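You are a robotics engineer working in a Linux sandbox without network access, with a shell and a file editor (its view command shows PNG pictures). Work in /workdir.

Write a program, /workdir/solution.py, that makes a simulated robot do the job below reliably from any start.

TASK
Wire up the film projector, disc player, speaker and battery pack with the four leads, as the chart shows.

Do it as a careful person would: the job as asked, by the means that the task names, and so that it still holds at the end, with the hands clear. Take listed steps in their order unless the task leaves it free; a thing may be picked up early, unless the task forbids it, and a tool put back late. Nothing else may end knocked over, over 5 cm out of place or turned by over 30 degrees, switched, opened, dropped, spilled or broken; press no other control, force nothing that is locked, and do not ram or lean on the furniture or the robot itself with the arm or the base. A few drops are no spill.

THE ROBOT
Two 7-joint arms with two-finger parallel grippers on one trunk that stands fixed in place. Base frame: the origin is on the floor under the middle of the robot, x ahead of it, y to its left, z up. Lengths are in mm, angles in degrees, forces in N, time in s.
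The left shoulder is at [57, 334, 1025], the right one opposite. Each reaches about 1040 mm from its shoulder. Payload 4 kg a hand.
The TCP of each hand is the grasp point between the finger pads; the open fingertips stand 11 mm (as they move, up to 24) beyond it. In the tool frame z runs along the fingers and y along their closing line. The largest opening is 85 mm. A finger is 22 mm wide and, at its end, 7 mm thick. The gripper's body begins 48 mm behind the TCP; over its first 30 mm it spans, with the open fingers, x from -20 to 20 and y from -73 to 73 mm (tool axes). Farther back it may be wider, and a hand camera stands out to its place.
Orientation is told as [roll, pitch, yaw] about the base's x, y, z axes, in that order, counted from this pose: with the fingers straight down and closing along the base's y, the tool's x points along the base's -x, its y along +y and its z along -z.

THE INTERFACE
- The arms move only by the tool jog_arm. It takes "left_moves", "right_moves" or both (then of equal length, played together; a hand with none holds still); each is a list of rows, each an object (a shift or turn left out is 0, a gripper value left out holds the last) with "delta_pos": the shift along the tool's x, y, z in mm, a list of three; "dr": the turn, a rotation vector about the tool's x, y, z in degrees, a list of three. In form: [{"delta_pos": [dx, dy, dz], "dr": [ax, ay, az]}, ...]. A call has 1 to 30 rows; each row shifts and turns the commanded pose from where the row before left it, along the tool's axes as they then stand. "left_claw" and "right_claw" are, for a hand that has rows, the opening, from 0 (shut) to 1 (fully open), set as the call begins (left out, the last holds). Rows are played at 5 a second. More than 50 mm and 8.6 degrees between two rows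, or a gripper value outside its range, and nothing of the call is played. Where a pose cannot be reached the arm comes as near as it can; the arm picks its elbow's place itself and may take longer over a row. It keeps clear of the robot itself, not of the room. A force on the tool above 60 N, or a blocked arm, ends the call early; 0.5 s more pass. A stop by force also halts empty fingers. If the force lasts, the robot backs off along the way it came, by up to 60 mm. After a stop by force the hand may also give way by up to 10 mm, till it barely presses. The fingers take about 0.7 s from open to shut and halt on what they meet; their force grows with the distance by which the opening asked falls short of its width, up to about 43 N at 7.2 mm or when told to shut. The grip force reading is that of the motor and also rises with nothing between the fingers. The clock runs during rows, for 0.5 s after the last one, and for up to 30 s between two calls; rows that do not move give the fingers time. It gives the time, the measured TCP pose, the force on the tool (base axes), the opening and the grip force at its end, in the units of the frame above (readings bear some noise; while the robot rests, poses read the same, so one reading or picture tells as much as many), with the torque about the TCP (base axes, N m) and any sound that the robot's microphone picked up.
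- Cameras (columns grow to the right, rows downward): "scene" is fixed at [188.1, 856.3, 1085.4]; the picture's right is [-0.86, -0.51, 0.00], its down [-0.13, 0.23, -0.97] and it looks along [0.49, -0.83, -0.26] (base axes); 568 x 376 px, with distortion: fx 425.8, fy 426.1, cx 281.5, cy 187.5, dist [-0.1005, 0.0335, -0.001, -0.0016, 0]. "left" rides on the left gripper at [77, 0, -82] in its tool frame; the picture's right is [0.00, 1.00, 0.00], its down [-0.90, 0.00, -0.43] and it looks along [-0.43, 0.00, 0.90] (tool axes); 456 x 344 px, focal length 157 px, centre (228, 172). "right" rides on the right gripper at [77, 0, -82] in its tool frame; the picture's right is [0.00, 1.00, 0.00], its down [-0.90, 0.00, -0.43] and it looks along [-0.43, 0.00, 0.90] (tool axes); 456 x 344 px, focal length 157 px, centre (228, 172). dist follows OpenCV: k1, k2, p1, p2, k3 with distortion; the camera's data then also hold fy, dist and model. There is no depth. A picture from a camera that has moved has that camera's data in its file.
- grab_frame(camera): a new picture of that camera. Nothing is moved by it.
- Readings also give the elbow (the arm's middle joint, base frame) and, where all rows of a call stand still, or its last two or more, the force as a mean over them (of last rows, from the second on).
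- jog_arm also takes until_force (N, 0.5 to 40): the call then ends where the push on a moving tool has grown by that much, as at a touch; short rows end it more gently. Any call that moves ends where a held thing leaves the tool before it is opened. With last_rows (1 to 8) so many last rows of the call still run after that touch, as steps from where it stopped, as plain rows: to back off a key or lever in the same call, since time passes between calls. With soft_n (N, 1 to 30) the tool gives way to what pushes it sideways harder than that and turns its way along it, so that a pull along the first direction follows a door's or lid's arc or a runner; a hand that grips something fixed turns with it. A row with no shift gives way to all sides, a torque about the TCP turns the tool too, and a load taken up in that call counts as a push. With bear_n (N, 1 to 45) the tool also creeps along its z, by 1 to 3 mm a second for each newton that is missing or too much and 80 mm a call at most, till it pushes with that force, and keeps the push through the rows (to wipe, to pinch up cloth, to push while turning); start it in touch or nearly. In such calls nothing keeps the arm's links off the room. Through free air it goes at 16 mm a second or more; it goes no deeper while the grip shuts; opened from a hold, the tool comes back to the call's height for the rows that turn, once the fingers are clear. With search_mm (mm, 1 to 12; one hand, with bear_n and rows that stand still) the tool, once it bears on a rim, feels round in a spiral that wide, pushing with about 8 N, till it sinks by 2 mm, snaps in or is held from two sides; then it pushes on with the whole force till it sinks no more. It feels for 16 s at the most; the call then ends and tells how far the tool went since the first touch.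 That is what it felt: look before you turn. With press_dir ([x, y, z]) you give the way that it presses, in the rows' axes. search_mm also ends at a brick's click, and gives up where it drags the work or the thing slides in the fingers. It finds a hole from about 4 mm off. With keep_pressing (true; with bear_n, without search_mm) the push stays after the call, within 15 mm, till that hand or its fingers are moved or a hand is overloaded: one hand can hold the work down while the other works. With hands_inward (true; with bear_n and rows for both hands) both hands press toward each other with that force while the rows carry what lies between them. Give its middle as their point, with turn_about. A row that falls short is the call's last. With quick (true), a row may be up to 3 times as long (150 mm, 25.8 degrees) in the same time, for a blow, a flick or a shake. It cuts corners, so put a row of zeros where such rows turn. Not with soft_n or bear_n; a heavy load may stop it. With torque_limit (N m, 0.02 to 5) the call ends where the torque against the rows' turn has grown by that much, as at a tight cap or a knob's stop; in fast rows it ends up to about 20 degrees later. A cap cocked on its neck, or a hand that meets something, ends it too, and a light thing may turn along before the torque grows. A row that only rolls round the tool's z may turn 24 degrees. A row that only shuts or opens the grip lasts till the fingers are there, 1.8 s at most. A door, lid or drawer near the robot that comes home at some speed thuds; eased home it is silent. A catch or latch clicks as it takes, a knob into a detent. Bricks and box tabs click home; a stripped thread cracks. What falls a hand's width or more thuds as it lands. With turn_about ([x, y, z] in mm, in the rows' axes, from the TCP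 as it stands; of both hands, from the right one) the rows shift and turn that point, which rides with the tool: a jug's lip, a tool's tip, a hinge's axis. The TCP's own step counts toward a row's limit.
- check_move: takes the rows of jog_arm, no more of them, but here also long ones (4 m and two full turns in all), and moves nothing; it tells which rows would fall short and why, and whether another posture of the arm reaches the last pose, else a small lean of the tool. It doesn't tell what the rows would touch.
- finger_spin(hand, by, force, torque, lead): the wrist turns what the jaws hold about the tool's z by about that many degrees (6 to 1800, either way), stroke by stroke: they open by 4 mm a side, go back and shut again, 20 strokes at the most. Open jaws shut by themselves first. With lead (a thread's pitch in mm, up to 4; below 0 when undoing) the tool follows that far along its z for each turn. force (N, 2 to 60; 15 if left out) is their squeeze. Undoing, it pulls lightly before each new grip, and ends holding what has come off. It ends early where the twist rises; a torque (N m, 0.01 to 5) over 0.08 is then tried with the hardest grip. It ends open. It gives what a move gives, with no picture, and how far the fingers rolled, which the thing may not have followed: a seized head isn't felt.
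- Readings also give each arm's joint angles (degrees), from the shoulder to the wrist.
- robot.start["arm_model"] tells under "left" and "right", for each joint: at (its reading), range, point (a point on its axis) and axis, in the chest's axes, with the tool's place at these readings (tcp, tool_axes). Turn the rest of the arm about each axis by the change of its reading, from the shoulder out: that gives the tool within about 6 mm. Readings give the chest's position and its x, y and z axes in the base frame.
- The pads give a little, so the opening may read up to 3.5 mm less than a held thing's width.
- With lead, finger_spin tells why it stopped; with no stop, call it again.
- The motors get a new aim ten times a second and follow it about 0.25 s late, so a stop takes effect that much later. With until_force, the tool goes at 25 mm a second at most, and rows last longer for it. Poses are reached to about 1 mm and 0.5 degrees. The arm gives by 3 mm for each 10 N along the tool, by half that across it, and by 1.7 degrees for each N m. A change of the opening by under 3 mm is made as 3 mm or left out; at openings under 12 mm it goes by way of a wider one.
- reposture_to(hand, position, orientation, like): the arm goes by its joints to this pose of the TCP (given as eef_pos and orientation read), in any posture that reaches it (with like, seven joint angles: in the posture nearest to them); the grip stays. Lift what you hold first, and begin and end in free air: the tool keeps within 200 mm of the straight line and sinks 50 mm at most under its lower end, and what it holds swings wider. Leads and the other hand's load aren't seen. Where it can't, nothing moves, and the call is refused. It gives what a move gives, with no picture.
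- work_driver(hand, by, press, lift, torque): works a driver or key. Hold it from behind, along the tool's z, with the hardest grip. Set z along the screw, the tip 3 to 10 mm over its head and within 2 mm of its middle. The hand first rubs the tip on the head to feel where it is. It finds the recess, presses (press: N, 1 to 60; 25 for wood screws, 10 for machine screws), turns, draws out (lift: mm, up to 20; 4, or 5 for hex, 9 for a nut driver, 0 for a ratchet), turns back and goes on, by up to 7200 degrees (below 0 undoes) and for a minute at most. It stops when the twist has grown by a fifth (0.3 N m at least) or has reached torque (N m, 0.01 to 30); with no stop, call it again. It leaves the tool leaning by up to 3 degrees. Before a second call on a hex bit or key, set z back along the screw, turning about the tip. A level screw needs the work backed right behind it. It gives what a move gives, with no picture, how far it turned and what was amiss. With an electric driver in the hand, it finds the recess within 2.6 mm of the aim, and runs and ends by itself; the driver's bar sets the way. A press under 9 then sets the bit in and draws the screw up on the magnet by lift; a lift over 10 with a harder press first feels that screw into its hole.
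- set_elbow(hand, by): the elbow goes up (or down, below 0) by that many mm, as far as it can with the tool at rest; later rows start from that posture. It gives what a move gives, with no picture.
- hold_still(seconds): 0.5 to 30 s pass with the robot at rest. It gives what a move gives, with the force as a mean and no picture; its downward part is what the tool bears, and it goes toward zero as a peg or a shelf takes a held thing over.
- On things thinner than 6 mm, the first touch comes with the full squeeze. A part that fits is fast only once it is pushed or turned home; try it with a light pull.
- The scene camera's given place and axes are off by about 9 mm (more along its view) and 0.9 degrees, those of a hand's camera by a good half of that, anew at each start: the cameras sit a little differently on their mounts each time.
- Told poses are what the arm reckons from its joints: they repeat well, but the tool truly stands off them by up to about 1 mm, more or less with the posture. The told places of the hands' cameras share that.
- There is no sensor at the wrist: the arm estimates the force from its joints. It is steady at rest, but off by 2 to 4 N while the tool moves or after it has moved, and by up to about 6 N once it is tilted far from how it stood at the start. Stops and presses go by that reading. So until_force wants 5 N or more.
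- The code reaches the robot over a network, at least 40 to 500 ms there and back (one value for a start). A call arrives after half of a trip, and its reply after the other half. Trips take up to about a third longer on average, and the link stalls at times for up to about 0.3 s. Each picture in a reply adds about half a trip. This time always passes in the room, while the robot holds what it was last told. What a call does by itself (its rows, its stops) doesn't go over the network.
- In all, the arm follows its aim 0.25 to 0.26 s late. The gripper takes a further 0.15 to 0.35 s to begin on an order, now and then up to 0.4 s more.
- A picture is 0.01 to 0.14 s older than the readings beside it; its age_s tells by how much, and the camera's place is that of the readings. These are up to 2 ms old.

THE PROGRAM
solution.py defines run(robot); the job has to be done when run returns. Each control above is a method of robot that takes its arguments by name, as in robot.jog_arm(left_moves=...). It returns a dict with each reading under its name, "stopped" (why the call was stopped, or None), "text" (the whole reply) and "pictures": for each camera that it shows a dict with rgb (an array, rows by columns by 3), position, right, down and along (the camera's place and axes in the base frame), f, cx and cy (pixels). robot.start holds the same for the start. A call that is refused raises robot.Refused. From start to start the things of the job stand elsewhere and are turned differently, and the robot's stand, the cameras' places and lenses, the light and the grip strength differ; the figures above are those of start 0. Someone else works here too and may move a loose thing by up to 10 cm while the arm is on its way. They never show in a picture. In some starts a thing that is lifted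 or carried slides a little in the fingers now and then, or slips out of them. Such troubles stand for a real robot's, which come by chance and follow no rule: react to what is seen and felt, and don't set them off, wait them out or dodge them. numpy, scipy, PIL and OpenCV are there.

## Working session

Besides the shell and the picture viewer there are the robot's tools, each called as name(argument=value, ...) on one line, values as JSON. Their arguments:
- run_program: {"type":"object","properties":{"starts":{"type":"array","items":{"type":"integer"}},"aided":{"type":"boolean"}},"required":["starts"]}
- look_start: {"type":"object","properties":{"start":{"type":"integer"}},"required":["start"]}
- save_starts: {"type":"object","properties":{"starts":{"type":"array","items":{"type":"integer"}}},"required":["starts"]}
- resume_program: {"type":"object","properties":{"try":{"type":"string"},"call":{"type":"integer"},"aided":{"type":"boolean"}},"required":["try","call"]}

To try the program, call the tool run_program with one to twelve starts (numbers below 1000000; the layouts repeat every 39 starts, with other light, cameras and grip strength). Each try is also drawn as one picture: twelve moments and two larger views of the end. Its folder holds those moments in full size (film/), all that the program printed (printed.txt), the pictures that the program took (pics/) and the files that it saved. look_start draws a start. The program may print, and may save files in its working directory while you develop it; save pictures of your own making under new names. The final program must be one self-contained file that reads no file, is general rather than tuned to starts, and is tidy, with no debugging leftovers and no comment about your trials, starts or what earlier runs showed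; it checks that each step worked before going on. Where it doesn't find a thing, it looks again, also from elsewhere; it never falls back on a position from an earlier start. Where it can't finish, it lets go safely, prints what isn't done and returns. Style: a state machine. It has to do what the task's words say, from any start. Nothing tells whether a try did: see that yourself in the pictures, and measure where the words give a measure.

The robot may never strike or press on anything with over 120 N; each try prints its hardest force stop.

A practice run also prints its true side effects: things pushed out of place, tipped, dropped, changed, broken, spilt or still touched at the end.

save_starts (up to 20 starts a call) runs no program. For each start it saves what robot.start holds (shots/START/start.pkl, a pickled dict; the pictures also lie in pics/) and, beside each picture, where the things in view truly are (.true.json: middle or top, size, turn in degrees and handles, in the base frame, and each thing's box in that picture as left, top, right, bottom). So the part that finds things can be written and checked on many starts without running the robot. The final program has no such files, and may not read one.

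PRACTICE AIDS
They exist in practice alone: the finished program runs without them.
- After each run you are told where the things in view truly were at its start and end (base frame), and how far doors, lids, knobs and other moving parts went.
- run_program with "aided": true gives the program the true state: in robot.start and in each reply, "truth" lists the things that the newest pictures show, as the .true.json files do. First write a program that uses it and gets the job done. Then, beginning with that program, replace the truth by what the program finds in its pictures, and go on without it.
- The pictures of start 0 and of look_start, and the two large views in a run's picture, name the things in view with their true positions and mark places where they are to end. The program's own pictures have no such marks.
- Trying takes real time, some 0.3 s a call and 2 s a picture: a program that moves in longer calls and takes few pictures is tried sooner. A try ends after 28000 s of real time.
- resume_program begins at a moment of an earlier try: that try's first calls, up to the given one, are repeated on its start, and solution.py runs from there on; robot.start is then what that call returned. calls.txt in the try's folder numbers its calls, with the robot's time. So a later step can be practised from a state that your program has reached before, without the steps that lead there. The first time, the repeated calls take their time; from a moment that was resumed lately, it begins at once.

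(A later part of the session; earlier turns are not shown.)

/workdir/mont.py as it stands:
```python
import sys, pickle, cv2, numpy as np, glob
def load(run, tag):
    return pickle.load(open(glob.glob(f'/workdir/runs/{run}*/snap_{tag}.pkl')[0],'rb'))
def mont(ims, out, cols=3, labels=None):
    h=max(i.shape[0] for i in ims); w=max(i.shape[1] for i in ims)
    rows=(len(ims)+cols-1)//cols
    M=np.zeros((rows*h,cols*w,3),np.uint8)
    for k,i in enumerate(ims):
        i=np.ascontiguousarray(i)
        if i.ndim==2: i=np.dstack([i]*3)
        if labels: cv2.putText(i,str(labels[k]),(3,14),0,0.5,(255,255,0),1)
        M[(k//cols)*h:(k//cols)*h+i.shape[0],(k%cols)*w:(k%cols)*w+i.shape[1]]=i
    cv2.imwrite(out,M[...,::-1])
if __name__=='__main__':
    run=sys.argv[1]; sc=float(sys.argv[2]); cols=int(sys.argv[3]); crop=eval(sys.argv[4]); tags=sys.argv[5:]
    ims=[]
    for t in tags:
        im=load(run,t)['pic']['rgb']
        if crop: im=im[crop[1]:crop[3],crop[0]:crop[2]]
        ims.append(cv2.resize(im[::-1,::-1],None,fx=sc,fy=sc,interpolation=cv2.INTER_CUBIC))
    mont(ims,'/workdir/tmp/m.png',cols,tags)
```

View /workdir/tmp/m.png

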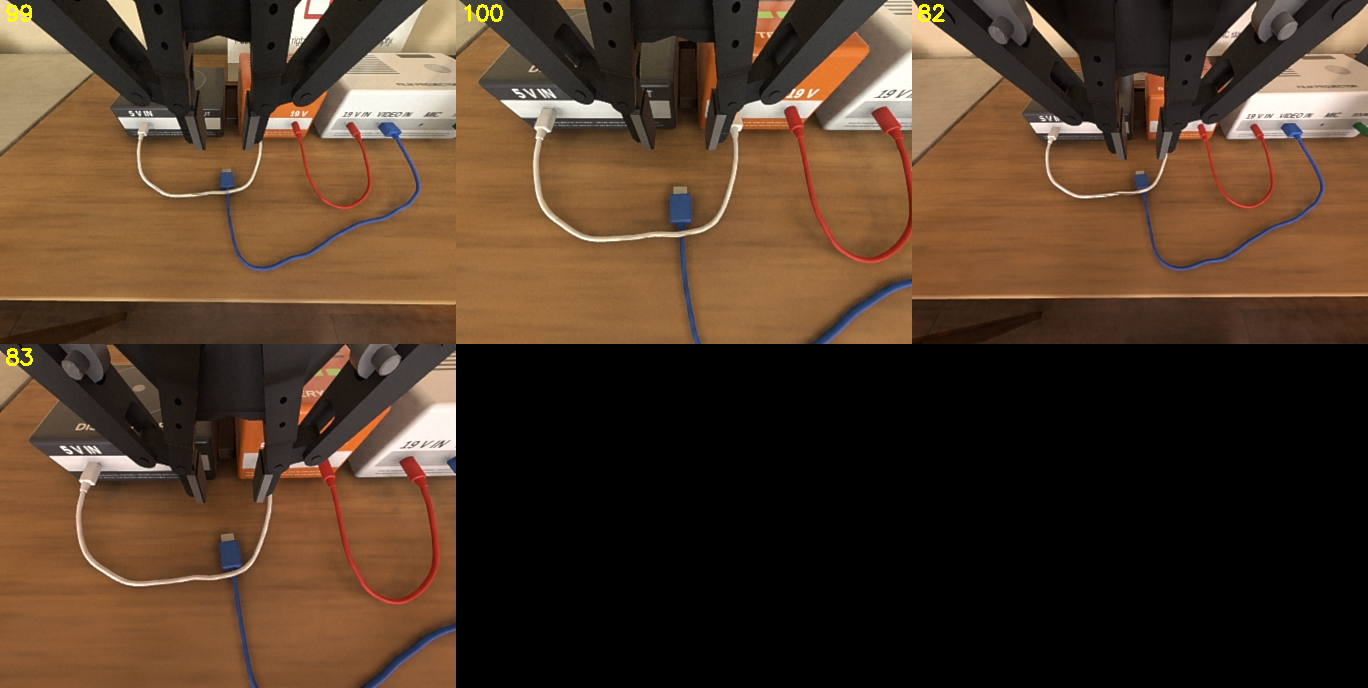

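```bash
cd /workdir && cat dv.py && grep -v "#hold\|#sees" runs/025_start7/dev.txt | cut -c1-220 | sed -n 45,130p
```

```text
import glob, pickle, json, time
src=''.join(open(f).read() for f in sorted(glob.glob('/workdir/src/0[1-9]*.py')))
exec(compile(src,'src','exec'))
from mont import mont
np.set_printoptions(precision=2,suppress=True,linewidth=160)
def snapview(path,hand,mount=None):
    d=pickle.load(open(path,'rb')); l=d['last']
    return View(d['pic'],Pose(np.array(l[hand+'_eef_pos']),euler(*l[hand+'_orientation'])@FINGERS_DOWN),l[hand+'_grip_width'],mount)
S9=(1,4,7,12,16,18,19,23,28,32,35,38)
def tface(d,T):
    t=T[d.name]; yaw=t['yaw']+90
    return level_pose(*t['centre'][:2],740,yaw).moved(-t['size'][1]/2)
def dsolids(T,m=8):
    return [tface(d,T).outer(grid((-m,160),(-d.width/2-m,d.width/2+m),(0,d.height+m))) for d in DEVICES if d.name in T]
def tplugs(T):
    out=[]
    for k,t in T.items():
        if isinstance(k,tuple):
            kind=[q for q in KINDS if q.width==t['size'][0] and k[0].startswith(q.colour)][0]
            out.append(Plug(kind,level_pose(*t['centre'],t['yaw']+90).moved(t['size'][2]/2-kind.pin)))
    return out
def draw(v,plugs,sc=2,im=None):
    im=cv2.resize(np.clip(v.rgb if im is None else im,0,255).astype(np.uint8),None,fx=sc,fy=sc,interpolation=cv2.INTER_CUBIC)
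    for p in plugs:
        for s in p.solids():
            cv2.polylines(im,[cv2.convexHull(np.round(((v.project(s)+.5)*sc-.5)*16).astype(np.int32))],True,(255,0,255),1,cv2.LINE_AA,4)
    return np.ascontiguousarray(im[::-1,::-1])
def shareim(L):
    return sum(L.shares[c][...,None]*np.array(rgb) for c,rgb in dict(white=(255,255,255),blue=(40,80,255),red=(255,0,0),green=(0,255,0)).items())*(0.35+0.65*L.open[...,None])
def load(run,n):
    d=pickle.load(open(f'/workdir/runs/{run}'+'/v%03d.pkl'%n,'rb'))
    v=View(d['pic'],Pose(*d['hand']),d['opening'],d['mount'])
    b=Bench(); b.faces={q:level_pose(*d['faces'][q.name]) for q in DEVICES if q.name in d['faces']}
    b.filled={s for s in SOCKETS if (s.device.name,s.label) in d['filled']}
    class A: table=d['table']
    d['v']=v; d['bench']=b; d['A']=A
    d['T']={(t['name'] if 'plug' not in t['name'] else (t['name'],tuple(t['centre']))):t for t in d['truth']}
    return d
def crop(v,im,point,sc,r=(40,50)):
    u,w=v.project(point); H,W=v.rgb.shape[:2]; u=int((W-1-u)*sc); w=int((H-1-w)*sc)
    im=np.pad(im,((r[1]*sc,)*2,(r[0]*sc,)*2,(0,0)))
    return im[max(w,0):max(w,0)+2*r[1]*sc,max(u,0):max(u,0)+2*r[0]*sc]
  #search green [('jack', array([ 582.7, -255.4]), -8, 0.9), ('jack', array([ 562.3, -341. ]), -7, 0.9)]
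  #search blue [('HDMI', array([628.8, 219.2]), 0, 0.89), ('HDMI', array([619.8, -51.1]), -3, 0.9)]
  #search white [('USB-C', array([642.9, 292.8]), -21, 0.87), ('USB-A', array([591.8, 162. ]), -22, 0.9)]
  #clear -> CHOOSE v59 t=317 
  #search green [('jack', array([ 582.9, -255.5]), -8, 0.89), ('jack', array([ 562.4, -341.1]), -7, 0.91)]
  #plan right PLUG_IN [-14.5   0. ] 0.8 6 6 [ 574.1 -254.5  767.9   -8.4   20. ] False 
  #grip -> SIGHT v63 t=339 right
  #press jack SNAP snap  w 10.8 maxF 12 lat [2.8 2.2] off [0.6 0.2] 1.2:1(-0.1) 3.2:4(-0.1) 6.1:4(-0.1) 7.6:6(-0.0) 8.9:10(-0.2) 11.4:10(0.0) 13.8:12(-0.1)
  #push -> RELEASE v66 t=359 right
SOUND OUT of the film projector: plugged in
  #search green [('jack', array([ 574.9, -349.9]), -66, 0.91)]
  #plan right PLUG_IN [-14.5   0. ] 0.8 6 6 [ 569.7 -338.6  767.9  -66.2   27. ] False 
  #grip -> SIGHT v70 t=380 right
  #press jack SNAP snap  w 10.8 maxF 21 lat [2.9 4.5] off [0.5 0.5] -0.2:1(0.4) 1.0:5(-0.1) 2.2:8(-0.5) 5.4:10(-0.5) 6.1:13(-0.3) 6.6:12(-0.4) 6.8:14(-0.2) 7.8:13(0.5) 8.1:17(0.5) 8.7:21(0.3) 12.5:16(0.3)
  #push -> RELEASE v73 t=412 right
SOUND IN of the speaker: plugged in
  #search blue [('HDMI', array([628.8, 218.8]), -1, 0.89), ('HDMI', array([620. , -51.5]), -3, 0.9)]
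  #search white [('USB-C', array([643.7, 292.6]), -21, 0.87), ('USB-A', array([591.8, 162.2]), -22, 0.9)]
  #clear -> CHOOSE v75 t=423 
  #search blue [('HDMI', array([628.8, 219.6]), 0, 0.9), ('HDMI', array([619.8, -50.9]), -3, 0.9)]
  #plan right PLUG_IN [-14.5   0. ] 0.8 6 6 [609.4 -50.7 767.6  -2.   20. ] False 
  #grip -> SIGHT v79 t=450 right
  #press HDMI SNAP snap  w 20.8 maxF 13 lat [3.8 1.5] off [0.5 0.5] 0.2:3(0.2) 1.6:5(0.5) 3.0:9(0.2) 4.0:12(0.3) 6.0:10(0.4) 8.0:13(0.5)
  #push -> RELEASE v82 t=471 right
VIDEO IN of the film projector: plugged in
  #search white [('USB-C', array([643.1, 293. ]), -21, 0.87), ('USB-A', array([592.5, 161.4]), -21, 0.89)]
  #search blue [('HDMI', array([627.2, 219.5]), -1, 0.89)]
  #clear -> CHOOSE v84 t=485 
  #search white [('USB-C', array([644.1, 292.5]), -21, 0.86), ('USB-A', array([592.2, 161.2]), -20, 0.89)]
  #plan left PLUG_IN [-14.5   0. ] 0.8 6 6 [635.8 295.6 766.3 -21.3  20. ] False 
  #grip -> SIGHT v88 t=506 left
  #press USB-C SNAP snap  w 12.7 maxF 10 lat [1.3 2.7] off [0.1 0.2] -0.3:5(0.2) 0.6:7(0.2) 1.7:10(0.1) 4.3:10(0.0)
  #push -> RELEASE v91 t=522 left
5 V IN of the disc player: plugged in
  #search white [('USB-A', array([596.8, 166.1]), -44, 0.89)]
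  #plan left PLUG_IN [-14.5   0. ] 0.8 6 6 [589.6 172.9 766.3 -43.5  20. ] False 
  #grip -> SIGHT v95 t=542 left
  #press USB-A SNAP snap  w 16.7 maxF 16 lat [2.5 3.5] off [0.6 0.4] 0.4:0(0.4) 2.1:5(0.4) 3.1:8(0.4) 3.2:11(0.4) 5.4:13(0.3) 5.5:16(0.3) 5.6:16(0.3) 9.4:10(0.2)
  #push -> RELEASE v98 t=569 left
5 V of the battery pack: plugged in
  #search blue [('HDMI', array([627.6, 218.6]), 3, 0.89)]
  #plan left PLUG_IN [-14.5   0. ] 0.8 6 6 [617.5 218.1 766.1   2.7  20. ] False 
  #grip -> SIGHT v102 t=591 left
VIDEO OUT of the disc player: the plug has slid in the fingers
  #MOVE SHORT left [536.  234.6 829.3  -0.   20.   -0. ] [595.2 216.4 826.5   0.7  11.3   0.1] [ 2.4 -0.7 -0.5] stopped in row 3 (left hand): the force on the tool changed by as much as was asked; the commanded p
  #SNAG in lay_down v104 ['stopped in row 3 (left hand): the force on the tool changed by as much as was asked; the c', '']
VIDEO OUT of the disc player: the hand or the cord has caught on something
  #recover -> INSPECT v108 t=625 
  #locate speaker True v109 [ 731.4 -313.7    0.6] [ 731. -315.   -0.]
  #seated SOUND IN of the speaker v110 (array([-3.2,  0.2,  0. ]), 0, 0.86, 'true-est [ 2.8 -1.4 -0.4] dyaw 0 dpitch -1')
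  #locate film projector True v111 [729.  -93.6   0.6] [730. -95.  -0.]
  #seated VIDEO IN of the film projector v112 (array([-0.3,  0.1,  0. ]), 0, 0.92, 'true-est [ 1.1 -1.4 -0.4] dyaw -1 dpitch -1')
  #seated 19 V IN of the film projector v113 (array([ 0.1, -0.6,  0. ]), 0, 0.91, 'true-est [ 0.9 -0.6 -0.4] dyaw -1 dpitch -1')
  #seated SOUND OUT of the film projector v114 (array([-0.8, -0.1,  0. ]), 0, 0.91, 'true-est [ 0.8 -1.1 -0.4] dyaw -1 dpitch 0')
  #locate battery pack True v115 [731.2 130.9   0.1] [731. 131.  -0.]
  #seated 5 V of the battery pack v116 (array([-3.8,  0.4,  0. ]), -5, 0.86, 'true-est [1.1 0.5 2.1] dyaw 0 dpitch 3')
  #seated 19 V of the battery pack v117 (array([-1.2, -0.1,  0. ]), 0, 0.91, 'true-est [-0.1  0.2  1.1] dyaw -0 dpitch -1')
  #locate disc player True v118 [729.2 320.2   0.3] [730. 320.  -0.]
  #seated 5 V IN of the disc player v119 (array([-3.3, -0.7,  0. ]), 9, 0.89, 'true-est [ 2.1 -0.4  1.1] dyaw 0 dpitch -1')
  #inspect -> RESEAT v119 t=663 left
  #locate disc player True v120 [729.4 320.2   0.2] [730. 320.  -0.]
  #seated 5 V IN of the disc player v121 (array([-3.7, -0.8,  0. ]), 9, 0.89, 'true-est [ 2.2 -0.3  1.1] dyaw 1 dpitch -1')
  #press USB-C FAIL   w 5.9 maxF 40 lat [3.9 7.1] off [0.7 1.9] 1.9:7(-1.6) 2.6:9(-0.6) 3.5:11(-0.5) 3.5:19(-0.7) 4.1:17(-0.8) 4.1:23(1.4) 4.1:26(1.3) 4.0:31(0.2) 4.3:32(-1.1) 4.3:37(-1.3) 4.3:36(-1.4) 4.4:35(-1.1) 4.3:3
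5 V IN of the disc player: pressed home
  #reseat -> CHOOSE v121 t=728 left
  #search blue [('HDMI', array([626.9, 217.3]), 4, 0.9)]
  #plan left PLUG_IN [-14.5   0. ] 0.8 5 1.2 [617.6 218.4 766.1   3.9  20. ] False 
  #grip -> SIGHT v125 t=747 left
VIDEO OUT of the disc player: the plug has slid in the fingers
  #MOVE SHORT left [537.1 234.7 829.3   0.   19.7  -0. ] [598.  216.4 826.5   0.5  10.   -0.3] [ 6.3  0.8 -2.3] stopped in row 3 (left hand): the force on the tool changed by as much as was asked; the commanded p
  #SNAG in lay_down v127 ['stopped in row 3 (left hand): the force on the tool changed by as much as was asked; the c', '']
VIDEO OUT of the disc player: the hand or the cord has caught on something
  #recover -> INSPECT v131 t=779 
  #locate speaker True v132 [ 731.2 -313.7    0.3] [ 731. -315.   -0.]
  #seated SOUND IN of the speaker v133 (array([-3.7, -0.1,  0. ]), 0, 0.85, 'true-est [ 3.6 -1.2 -0.4] dyaw 1 dpitch -1')
  #locate film projector True v134 [728.6 -93.6   0.9] [730. -95.  -0.]
  #seated VIDEO IN of the film projector v135 (array([ 0.3, -0.2,  0. ]), 0, 0.92, 'true-est [ 1.1 -1.1 -0.4] dyaw -1 dpitch -1')
  #seated 19 V IN of the film projector v136 (array([ 0.4, -0.6,  0. ]), 0, 0.89, 'true-est [ 1.4 -0.7 -0.4] dyaw -1 dpitch -1')
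  #seated SOUND OUT of the film projector v137 (array([-0.2, -0.5,  0. ]), -1, 0.9, 'true-est [ 0.  -0.8 -0.4] dyaw -0 dpitch 0')
  #locate battery pack True v138 [730.7 130.9  -1.3] [731. 131.  -0.]
  #seated 5 V of the battery pack v139 (array([-4.4,  0.2,  0. ]), -4, 0.86, 'true-est [1.3 0.6 2.1] dyaw 0 dpitch 3')
  #seated 19 V of the battery pack v140 (array([-0. ,  0.2,  0. ]), 2, 0.9, 'true-est [ 0.1 -0.1  1.1] dyaw -0 dpitch -1')
  #locate disc player True v141 [730.4 319.9   0.5] [731. 320.  -0.]
  #seated 5 V IN of the disc player v142 (array([-2.1, -0.8,  0. ]), 4, 0.9, 'true-est [ 2.1 -0.2  1.1] dyaw 1 dpitch 0')
  #seated VIDEO OUT of the disc player v143 None
  #inspect -> CHOOSE v143 t=817 
```

```bash
cd /workdir && grep -v "#sees" runs/025_start23/dev.txt | grep -v "#locate\|#seated" | cut -c1-200 | tail -60; echo ======; grep -v "#sees" runs/025_start7/dev.txt | grep -v "#locate\|#seated" | cut -c1-160 | tail -75
```

```text
VIDEO IN of the film projector: plugged in
  #search white [('USB-C', array([535.3, 305.2]), 5, 0.87), ('USB-A', array([543.7, 162.6]), 3, 0.89)]
  #search blue [('HDMI', array([578.4, 207.7]), 10, 0.89)]
  #clear -> CHOOSE v67 t=363 
  #search white [('USB-C', array([535.6, 305.4]), 5, 0.88), ('USB-A', array([543.5, 162.9]), 4, 0.88)]
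  #plan left PLUG_IN [-14.5   0. ] 0.8 6 6 [533.8 162.7 766.7   2.8  20. ] False 
  #hold w 17.0 None true-est [ 0.5 -0.2  0.7] dyaw -0 dpitch 1
  #grip -> SIGHT v71 t=382 left
  #hold w 16.6 [0.2 2.2] true-est [0.8 0.2 0.8] dyaw 0 dpitch 0
  #press USB-A SNAP snap  w 16.6 maxF 10 lat [1.  1.1] off [0.4 0.3] 0.3:3(0.1) 2.3:4(-0.0) 3.5:8(0.1) 5.1:9(0.3) 8.0:10(0.1)
  #push -> RELEASE v74 t=402 left
5 V of the battery pack: plugged in
  #search white [('USB-C', array([539.1, 307. ]), 29, 0.89)]
  #plan left PLUG_IN [-14.5   0. ] 0.8 6 6 [530.4 302.  766.8  28.9  20. ] False 
  #hold w 12.9 None true-est [0.8 0.1 1.2] dyaw 0 dpitch -0
  #grip -> SIGHT v78 t=421 left
  #hold w 12.9 [0. 1.] true-est [1.  0.3 0.8] dyaw 0 dpitch 0
  #press USB-C SNAP snap  w 12.9 maxF 14 lat [3.7 5.5] off [1.2 0.3] -1.0:3(0.1) -0.0:7(0.2) 1.1:13(0.3) 4.1:13(0.2) 6.9:7(0.2) 9.8:6(0.2) 12.5:9(0.0) 12.5:13(0.0) 14.2:9(0.0) 14.7:14(0.0)
  #push -> RELEASE v81 t=444 left
5 V IN of the disc player: plugged in
  #search blue [('HDMI', array([578.4, 206.6]), 9, 0.88)]
  #plan left SHIFT [-5.  0.] 0.8 3 3 [586.1 208.3 764.3   8.   -0. ] [495.4 236.6] 
  #grip -> LAY_DOWN v84 t=463 left
  #MOVE SHORT left [504.2 236.5 827.5  -0.   -0.    0. ] [547.5 222.6 827.1   3.9   0.2  -0.1] [-0.1  1.8  0. ] stopped in row 3 (left hand): the force on the tool changed by as much as was asked; the
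  #SNAG in lay_down v84 ['stopped in row 3 (left hand): the force on the tool changed by as much as was asked; the c', '']
VIDEO OUT of the disc player: the hand or the cord has caught on something
  #recover -> INSPECT v88 t=490 
  #inspect -> RESEAT v99 t=524 left
  #press USB-C FAIL   w 7.0 maxF 40 lat [11.8  6.9] off [2.7 2. ] 2.1:4(-0.3) 2.1:10(-0.4) 3.0:13(-1.0) 3.5:15(0.1) 3.9:16(1.5) 3.7:21(0.5) 3.8:22(0.1) 3.8:26(0.1) 4.5:28(-1.3) 6.0:29(-2.0) 6.7:29(-1.
5 V IN of the disc player: pressed home
  #reseat -> CHOOSE v101 t=586 left
  #search blue [('HDMI', array([578.8, 209.6]), 10, 0.89)]
  #plan left TUG [-198.5  -62.9] 0.5 4 4 [407.1 115.5 764.2  46.2  -0. ] [593.8 261.6] 
VIDEO OUT of the disc player: the fingers shut to 0.0 mm
  #grip -> CHOOSE v103 t=601 left
  #search blue [('HDMI', array([576.1, 209.6]), 126, 0.58)]
VIDEO OUT of the disc player: the plug isn't where it seemed to be
  #approach -> CHOOSE v119 t=649 
  #search blue [('HDMI', array([576.3, 210.9]), -165, 0.72)]
VIDEO OUT of the disc player: the plug isn't where it seemed to be
  #approach -> CHOOSE v135 t=700 
  #search blue []
No loose blue plug is in sight.
  #inspect -> CHOOSE v165 t=789 
  #search blue [('HDMI', array([578.5, 210.9]), 10, 0.89)]
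  #plan left TUG [-58.  -0.] 0.5 1.5 1.5 [534.3 202.  764.2  10.2  -0. ] [593.5 263.9] 
  #grip -> LAY_DOWN v167 t=803 left
VIDEO OUT of the disc player: the plug is laid down to be taken anew
  #lay_down -> CHOOSE v167 t=813 left
  #search blue [('HDMI', array([629.7, 317.8]), 42, 0.9)]
  #plan left PLUG_IN [-14.5   0. ] 0.8 6 6 [622.6 311.6 766.6  41.7  20. ] False 
  #hold w 20.7 None true-est [ 0.1 -0.2  0.7] dyaw -0 dpitch 0
  #grip -> SIGHT v171 t=830 left
  #hold w 21.1 [-0.2 -0.5] true-est [ 0.7 -0.2  0.6] dyaw 0 dpitch -0
  #press HDMI SNAP snap  w 20.7 maxF 15 lat [3.2 4.9] off [0.4 0.3] 0.1:3(0.2) 1.5:6(0.0) 2.6:9(0.1) 3.7:12(0.1) 3.9:14(0.1) 4.1:15(0.2) 7.5:10(0.3)
  #push -> RELEASE v174 t=851 left
VIDEO OUT of the disc player: plugged in
  #inspect -> FINISH v186 t=888 
All four leads are plugged in.
  #finish -> DONE v186 t=891 
======
  #MOVE SHORT left [541.5 236.  829.3  -0.   19.9  -0. ] [595.8 218.1 826.9   0.3  11.9   0.3] [3.6 1.5 0. ] stopped in row 4 (left hand): the force on the tool
  #SNAG in lay_down v149 ['stopped in row 4 (left hand): the force on the tool changed by as much as was asked; the c', '']
VIDEO OUT of the disc player: the hand or the cord has caught on something
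  #recover -> INSPECT v153 t=869 
  #inspect -> RESEAT v161 t=900 left
5 V of the battery pack: the plug isn't in the socket
  #reseat -> CHOOSE v163 t=919 left
  #search white [('USB-A', array([605.7, 209.5]), 122, 0.57)]
5 V of the battery pack: the plug isn't where it seemed to be
  #approach -> CHOOSE v170 t=942 
  #search white [('USB-A', array([729.4, 159.1]), -2, 0.8)]
5 V of the battery pack: the plug isn't where it seemed to be
  #approach -> CHOOSE v178 t=966 
  #search white [('USB-A', array([728.5, 191.1]), -7, 0.81)]
5 V of the battery pack: the plug isn't where it seemed to be
  #approach -> CHOOSE v188 t=996 
  #search white []
No loose white plug is in sight.
  #inspect -> RESEAT v214 t=1078 left
5 V of the battery pack: the plug isn't in the socket
  #reseat -> CHOOSE v216 t=1096 left
  #search blue [('HDMI', array([623.9, 217.5]), 7, 0.88)]
  #plan left PLUG_IN [-14.5   0. ] 0.8 6 6 [614.8 216.3 766.1   5.9  20. ] False 
  #hold w 20.8 None true-est [-0.  -0.3  1.1] dyaw 0 dpitch -0
  #grip -> SIGHT v220 t=1114 left
  #hold w 20.8 [7. 0.] true-est [ 0.  -0.1  1.3] dyaw -0 dpitch -0
VIDEO OUT of the disc player: the plug has slid in the fingers
  #MOVE SHORT left [560.4 257.1 829.6  -0.   19.7   0. ] [588.2 242.  829.3   0.   15.9   0.1] [ 5.6  0.7 -1.4] stopped in row 5 (left hand): the force on the t
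  #SNAG in lay_down v222 ['stopped in row 5 (left hand): the force on the tool changed by as much as was asked; the c', '']
VIDEO OUT of the disc player: the hand or the cord has caught on something
  #recover -> INSPECT v226 t=1147 
  #inspect -> RESEAT v234 t=1175 left
5 V of the battery pack: the plug isn't in the socket
  #reseat -> CHOOSE v236 t=1193 left
  #search blue [('HDMI', array([619.5, 215.3]), 7, 0.9)]
  #plan left PLUG_IN [-14.5   0. ] 0.8 6 6 [610.7 214.3 766.1   6.2  20. ] False 
  #hold w 21.3 None true-est [ 0.1 -0.5  1.1] dyaw 1 dpitch 0
  #grip -> SIGHT v240 t=1210 left
  #hold w 21.3 [0.8 1. ] true-est [0.7 0.3 1.5] dyaw 1 dpitch -0
  #press HDMI SNAP snap  w 21.3 maxF 12 lat [1.3 2.5] off [0.3 0.2] 0.1:3(-0.2) 1.5:7(0.1) 3.1:10(-0.2) 4.1:12(0.0) 7.0:11(-0.0)
  #push -> RELEASE v243 t=1229 left
VIDEO OUT of the disc player: plugged in
  #search white [('USB-A', array([727.8, 150.5]), -6, 0.84)]
5 V of the battery pack: the plug isn't where it seemed to be
  #approach -> CHOOSE v251 t=1262 
  #search white [('USB-A', array([727.4, 189.8]), -3, 0.81)]
5 V of the battery pack: the plug isn't where it seemed to be
  #approach -> CHOOSE v261 t=1298 
  #search white [('USB-A', array([610.3, 287.2]), -103, 0.6)]
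5 V of the battery pack: the plug isn't where it seemed to be
  #approach -> CHOOSE v275 t=1344 
  #search white [('USB-A', array([660.9, 347.7]), 42, 0.62)]
5 V of the battery pack: the plug isn't where it seemed to be
  #approach -> CHOOSE v289 t=1399 
  #search white []
No loose white plug is in sight.
  #inspect -> RESEAT v315 t=1498 left
  #press USB-A FAIL   w 7.6 maxF 40 lat [4.2 6.1] off [1.1 2. ] 8.2:8(-0.4) 8.3:13(-0.5) 8.6:13(0.3) 8.7:15(1.8) 8.8:19(1.8) 9.7:22(1.2) 9.9:23(-0.4) 9.9:27(-1.
5 V of the battery pack: the plug still hasn't snapped home
  #reseat -> CHOOSE v317 t=1563 left
  #inspect -> RESEAT v325 t=1592 left
  #press USB-A FAIL   w 7.3 maxF 41 lat [4.  8.8] off [1.2 1.5] 8.8:8(-0.5) 8.8:11(-0.5) 8.9:17(-0.6) 8.6:18(-0.5) 8.9:17(0.4) 8.9:21(0.5) 8.9:25(0.6) 8.9:28(-0
5 V of the battery pack: the plug still hasn't snapped home
  #reseat -> CHOOSE v327 t=1655 left
  #inspect -> RESEAT v335 t=1686 left
  #press USB-A FAIL   w 6.8 maxF 40 lat [9.3 8.5] off [2.4 2.8] 7.8:7(-0.9) 7.8:12(-0.4) 7.9:15(-0.1) 8.0:18(0.6) 7.9:20(1.0) 8.0:25(1.1) 8.0:28(-0.8) 8.3:30(-2
5 V of the battery pack: the plug still hasn't snapped home
  #reseat -> CHOOSE v337 t=1755 left
  #inspect -> RESEAT v348 t=1790 left
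  #press USB-C FAIL   w 7.3 maxF 43 lat [3.4 7.4] off [0.5 1.5] 4.8:6(-1.4) 5.2:12(-0.9) 6.0:11(0.4) 6.0:16(0.3) 5.9:17(0.4) 5.9:20(0.7) 5.9:25(0.5) 5.9:29(-0.1
5 V IN of the disc player: pressed home
  #reseat -> CHOOSE v350 t=1855 left
  #inspect -> FINISH v362 t=1895 
Not done: 5 V of the battery pack holds a plug that may not be fast
  #finish -> DONE v362 t=1899 
```

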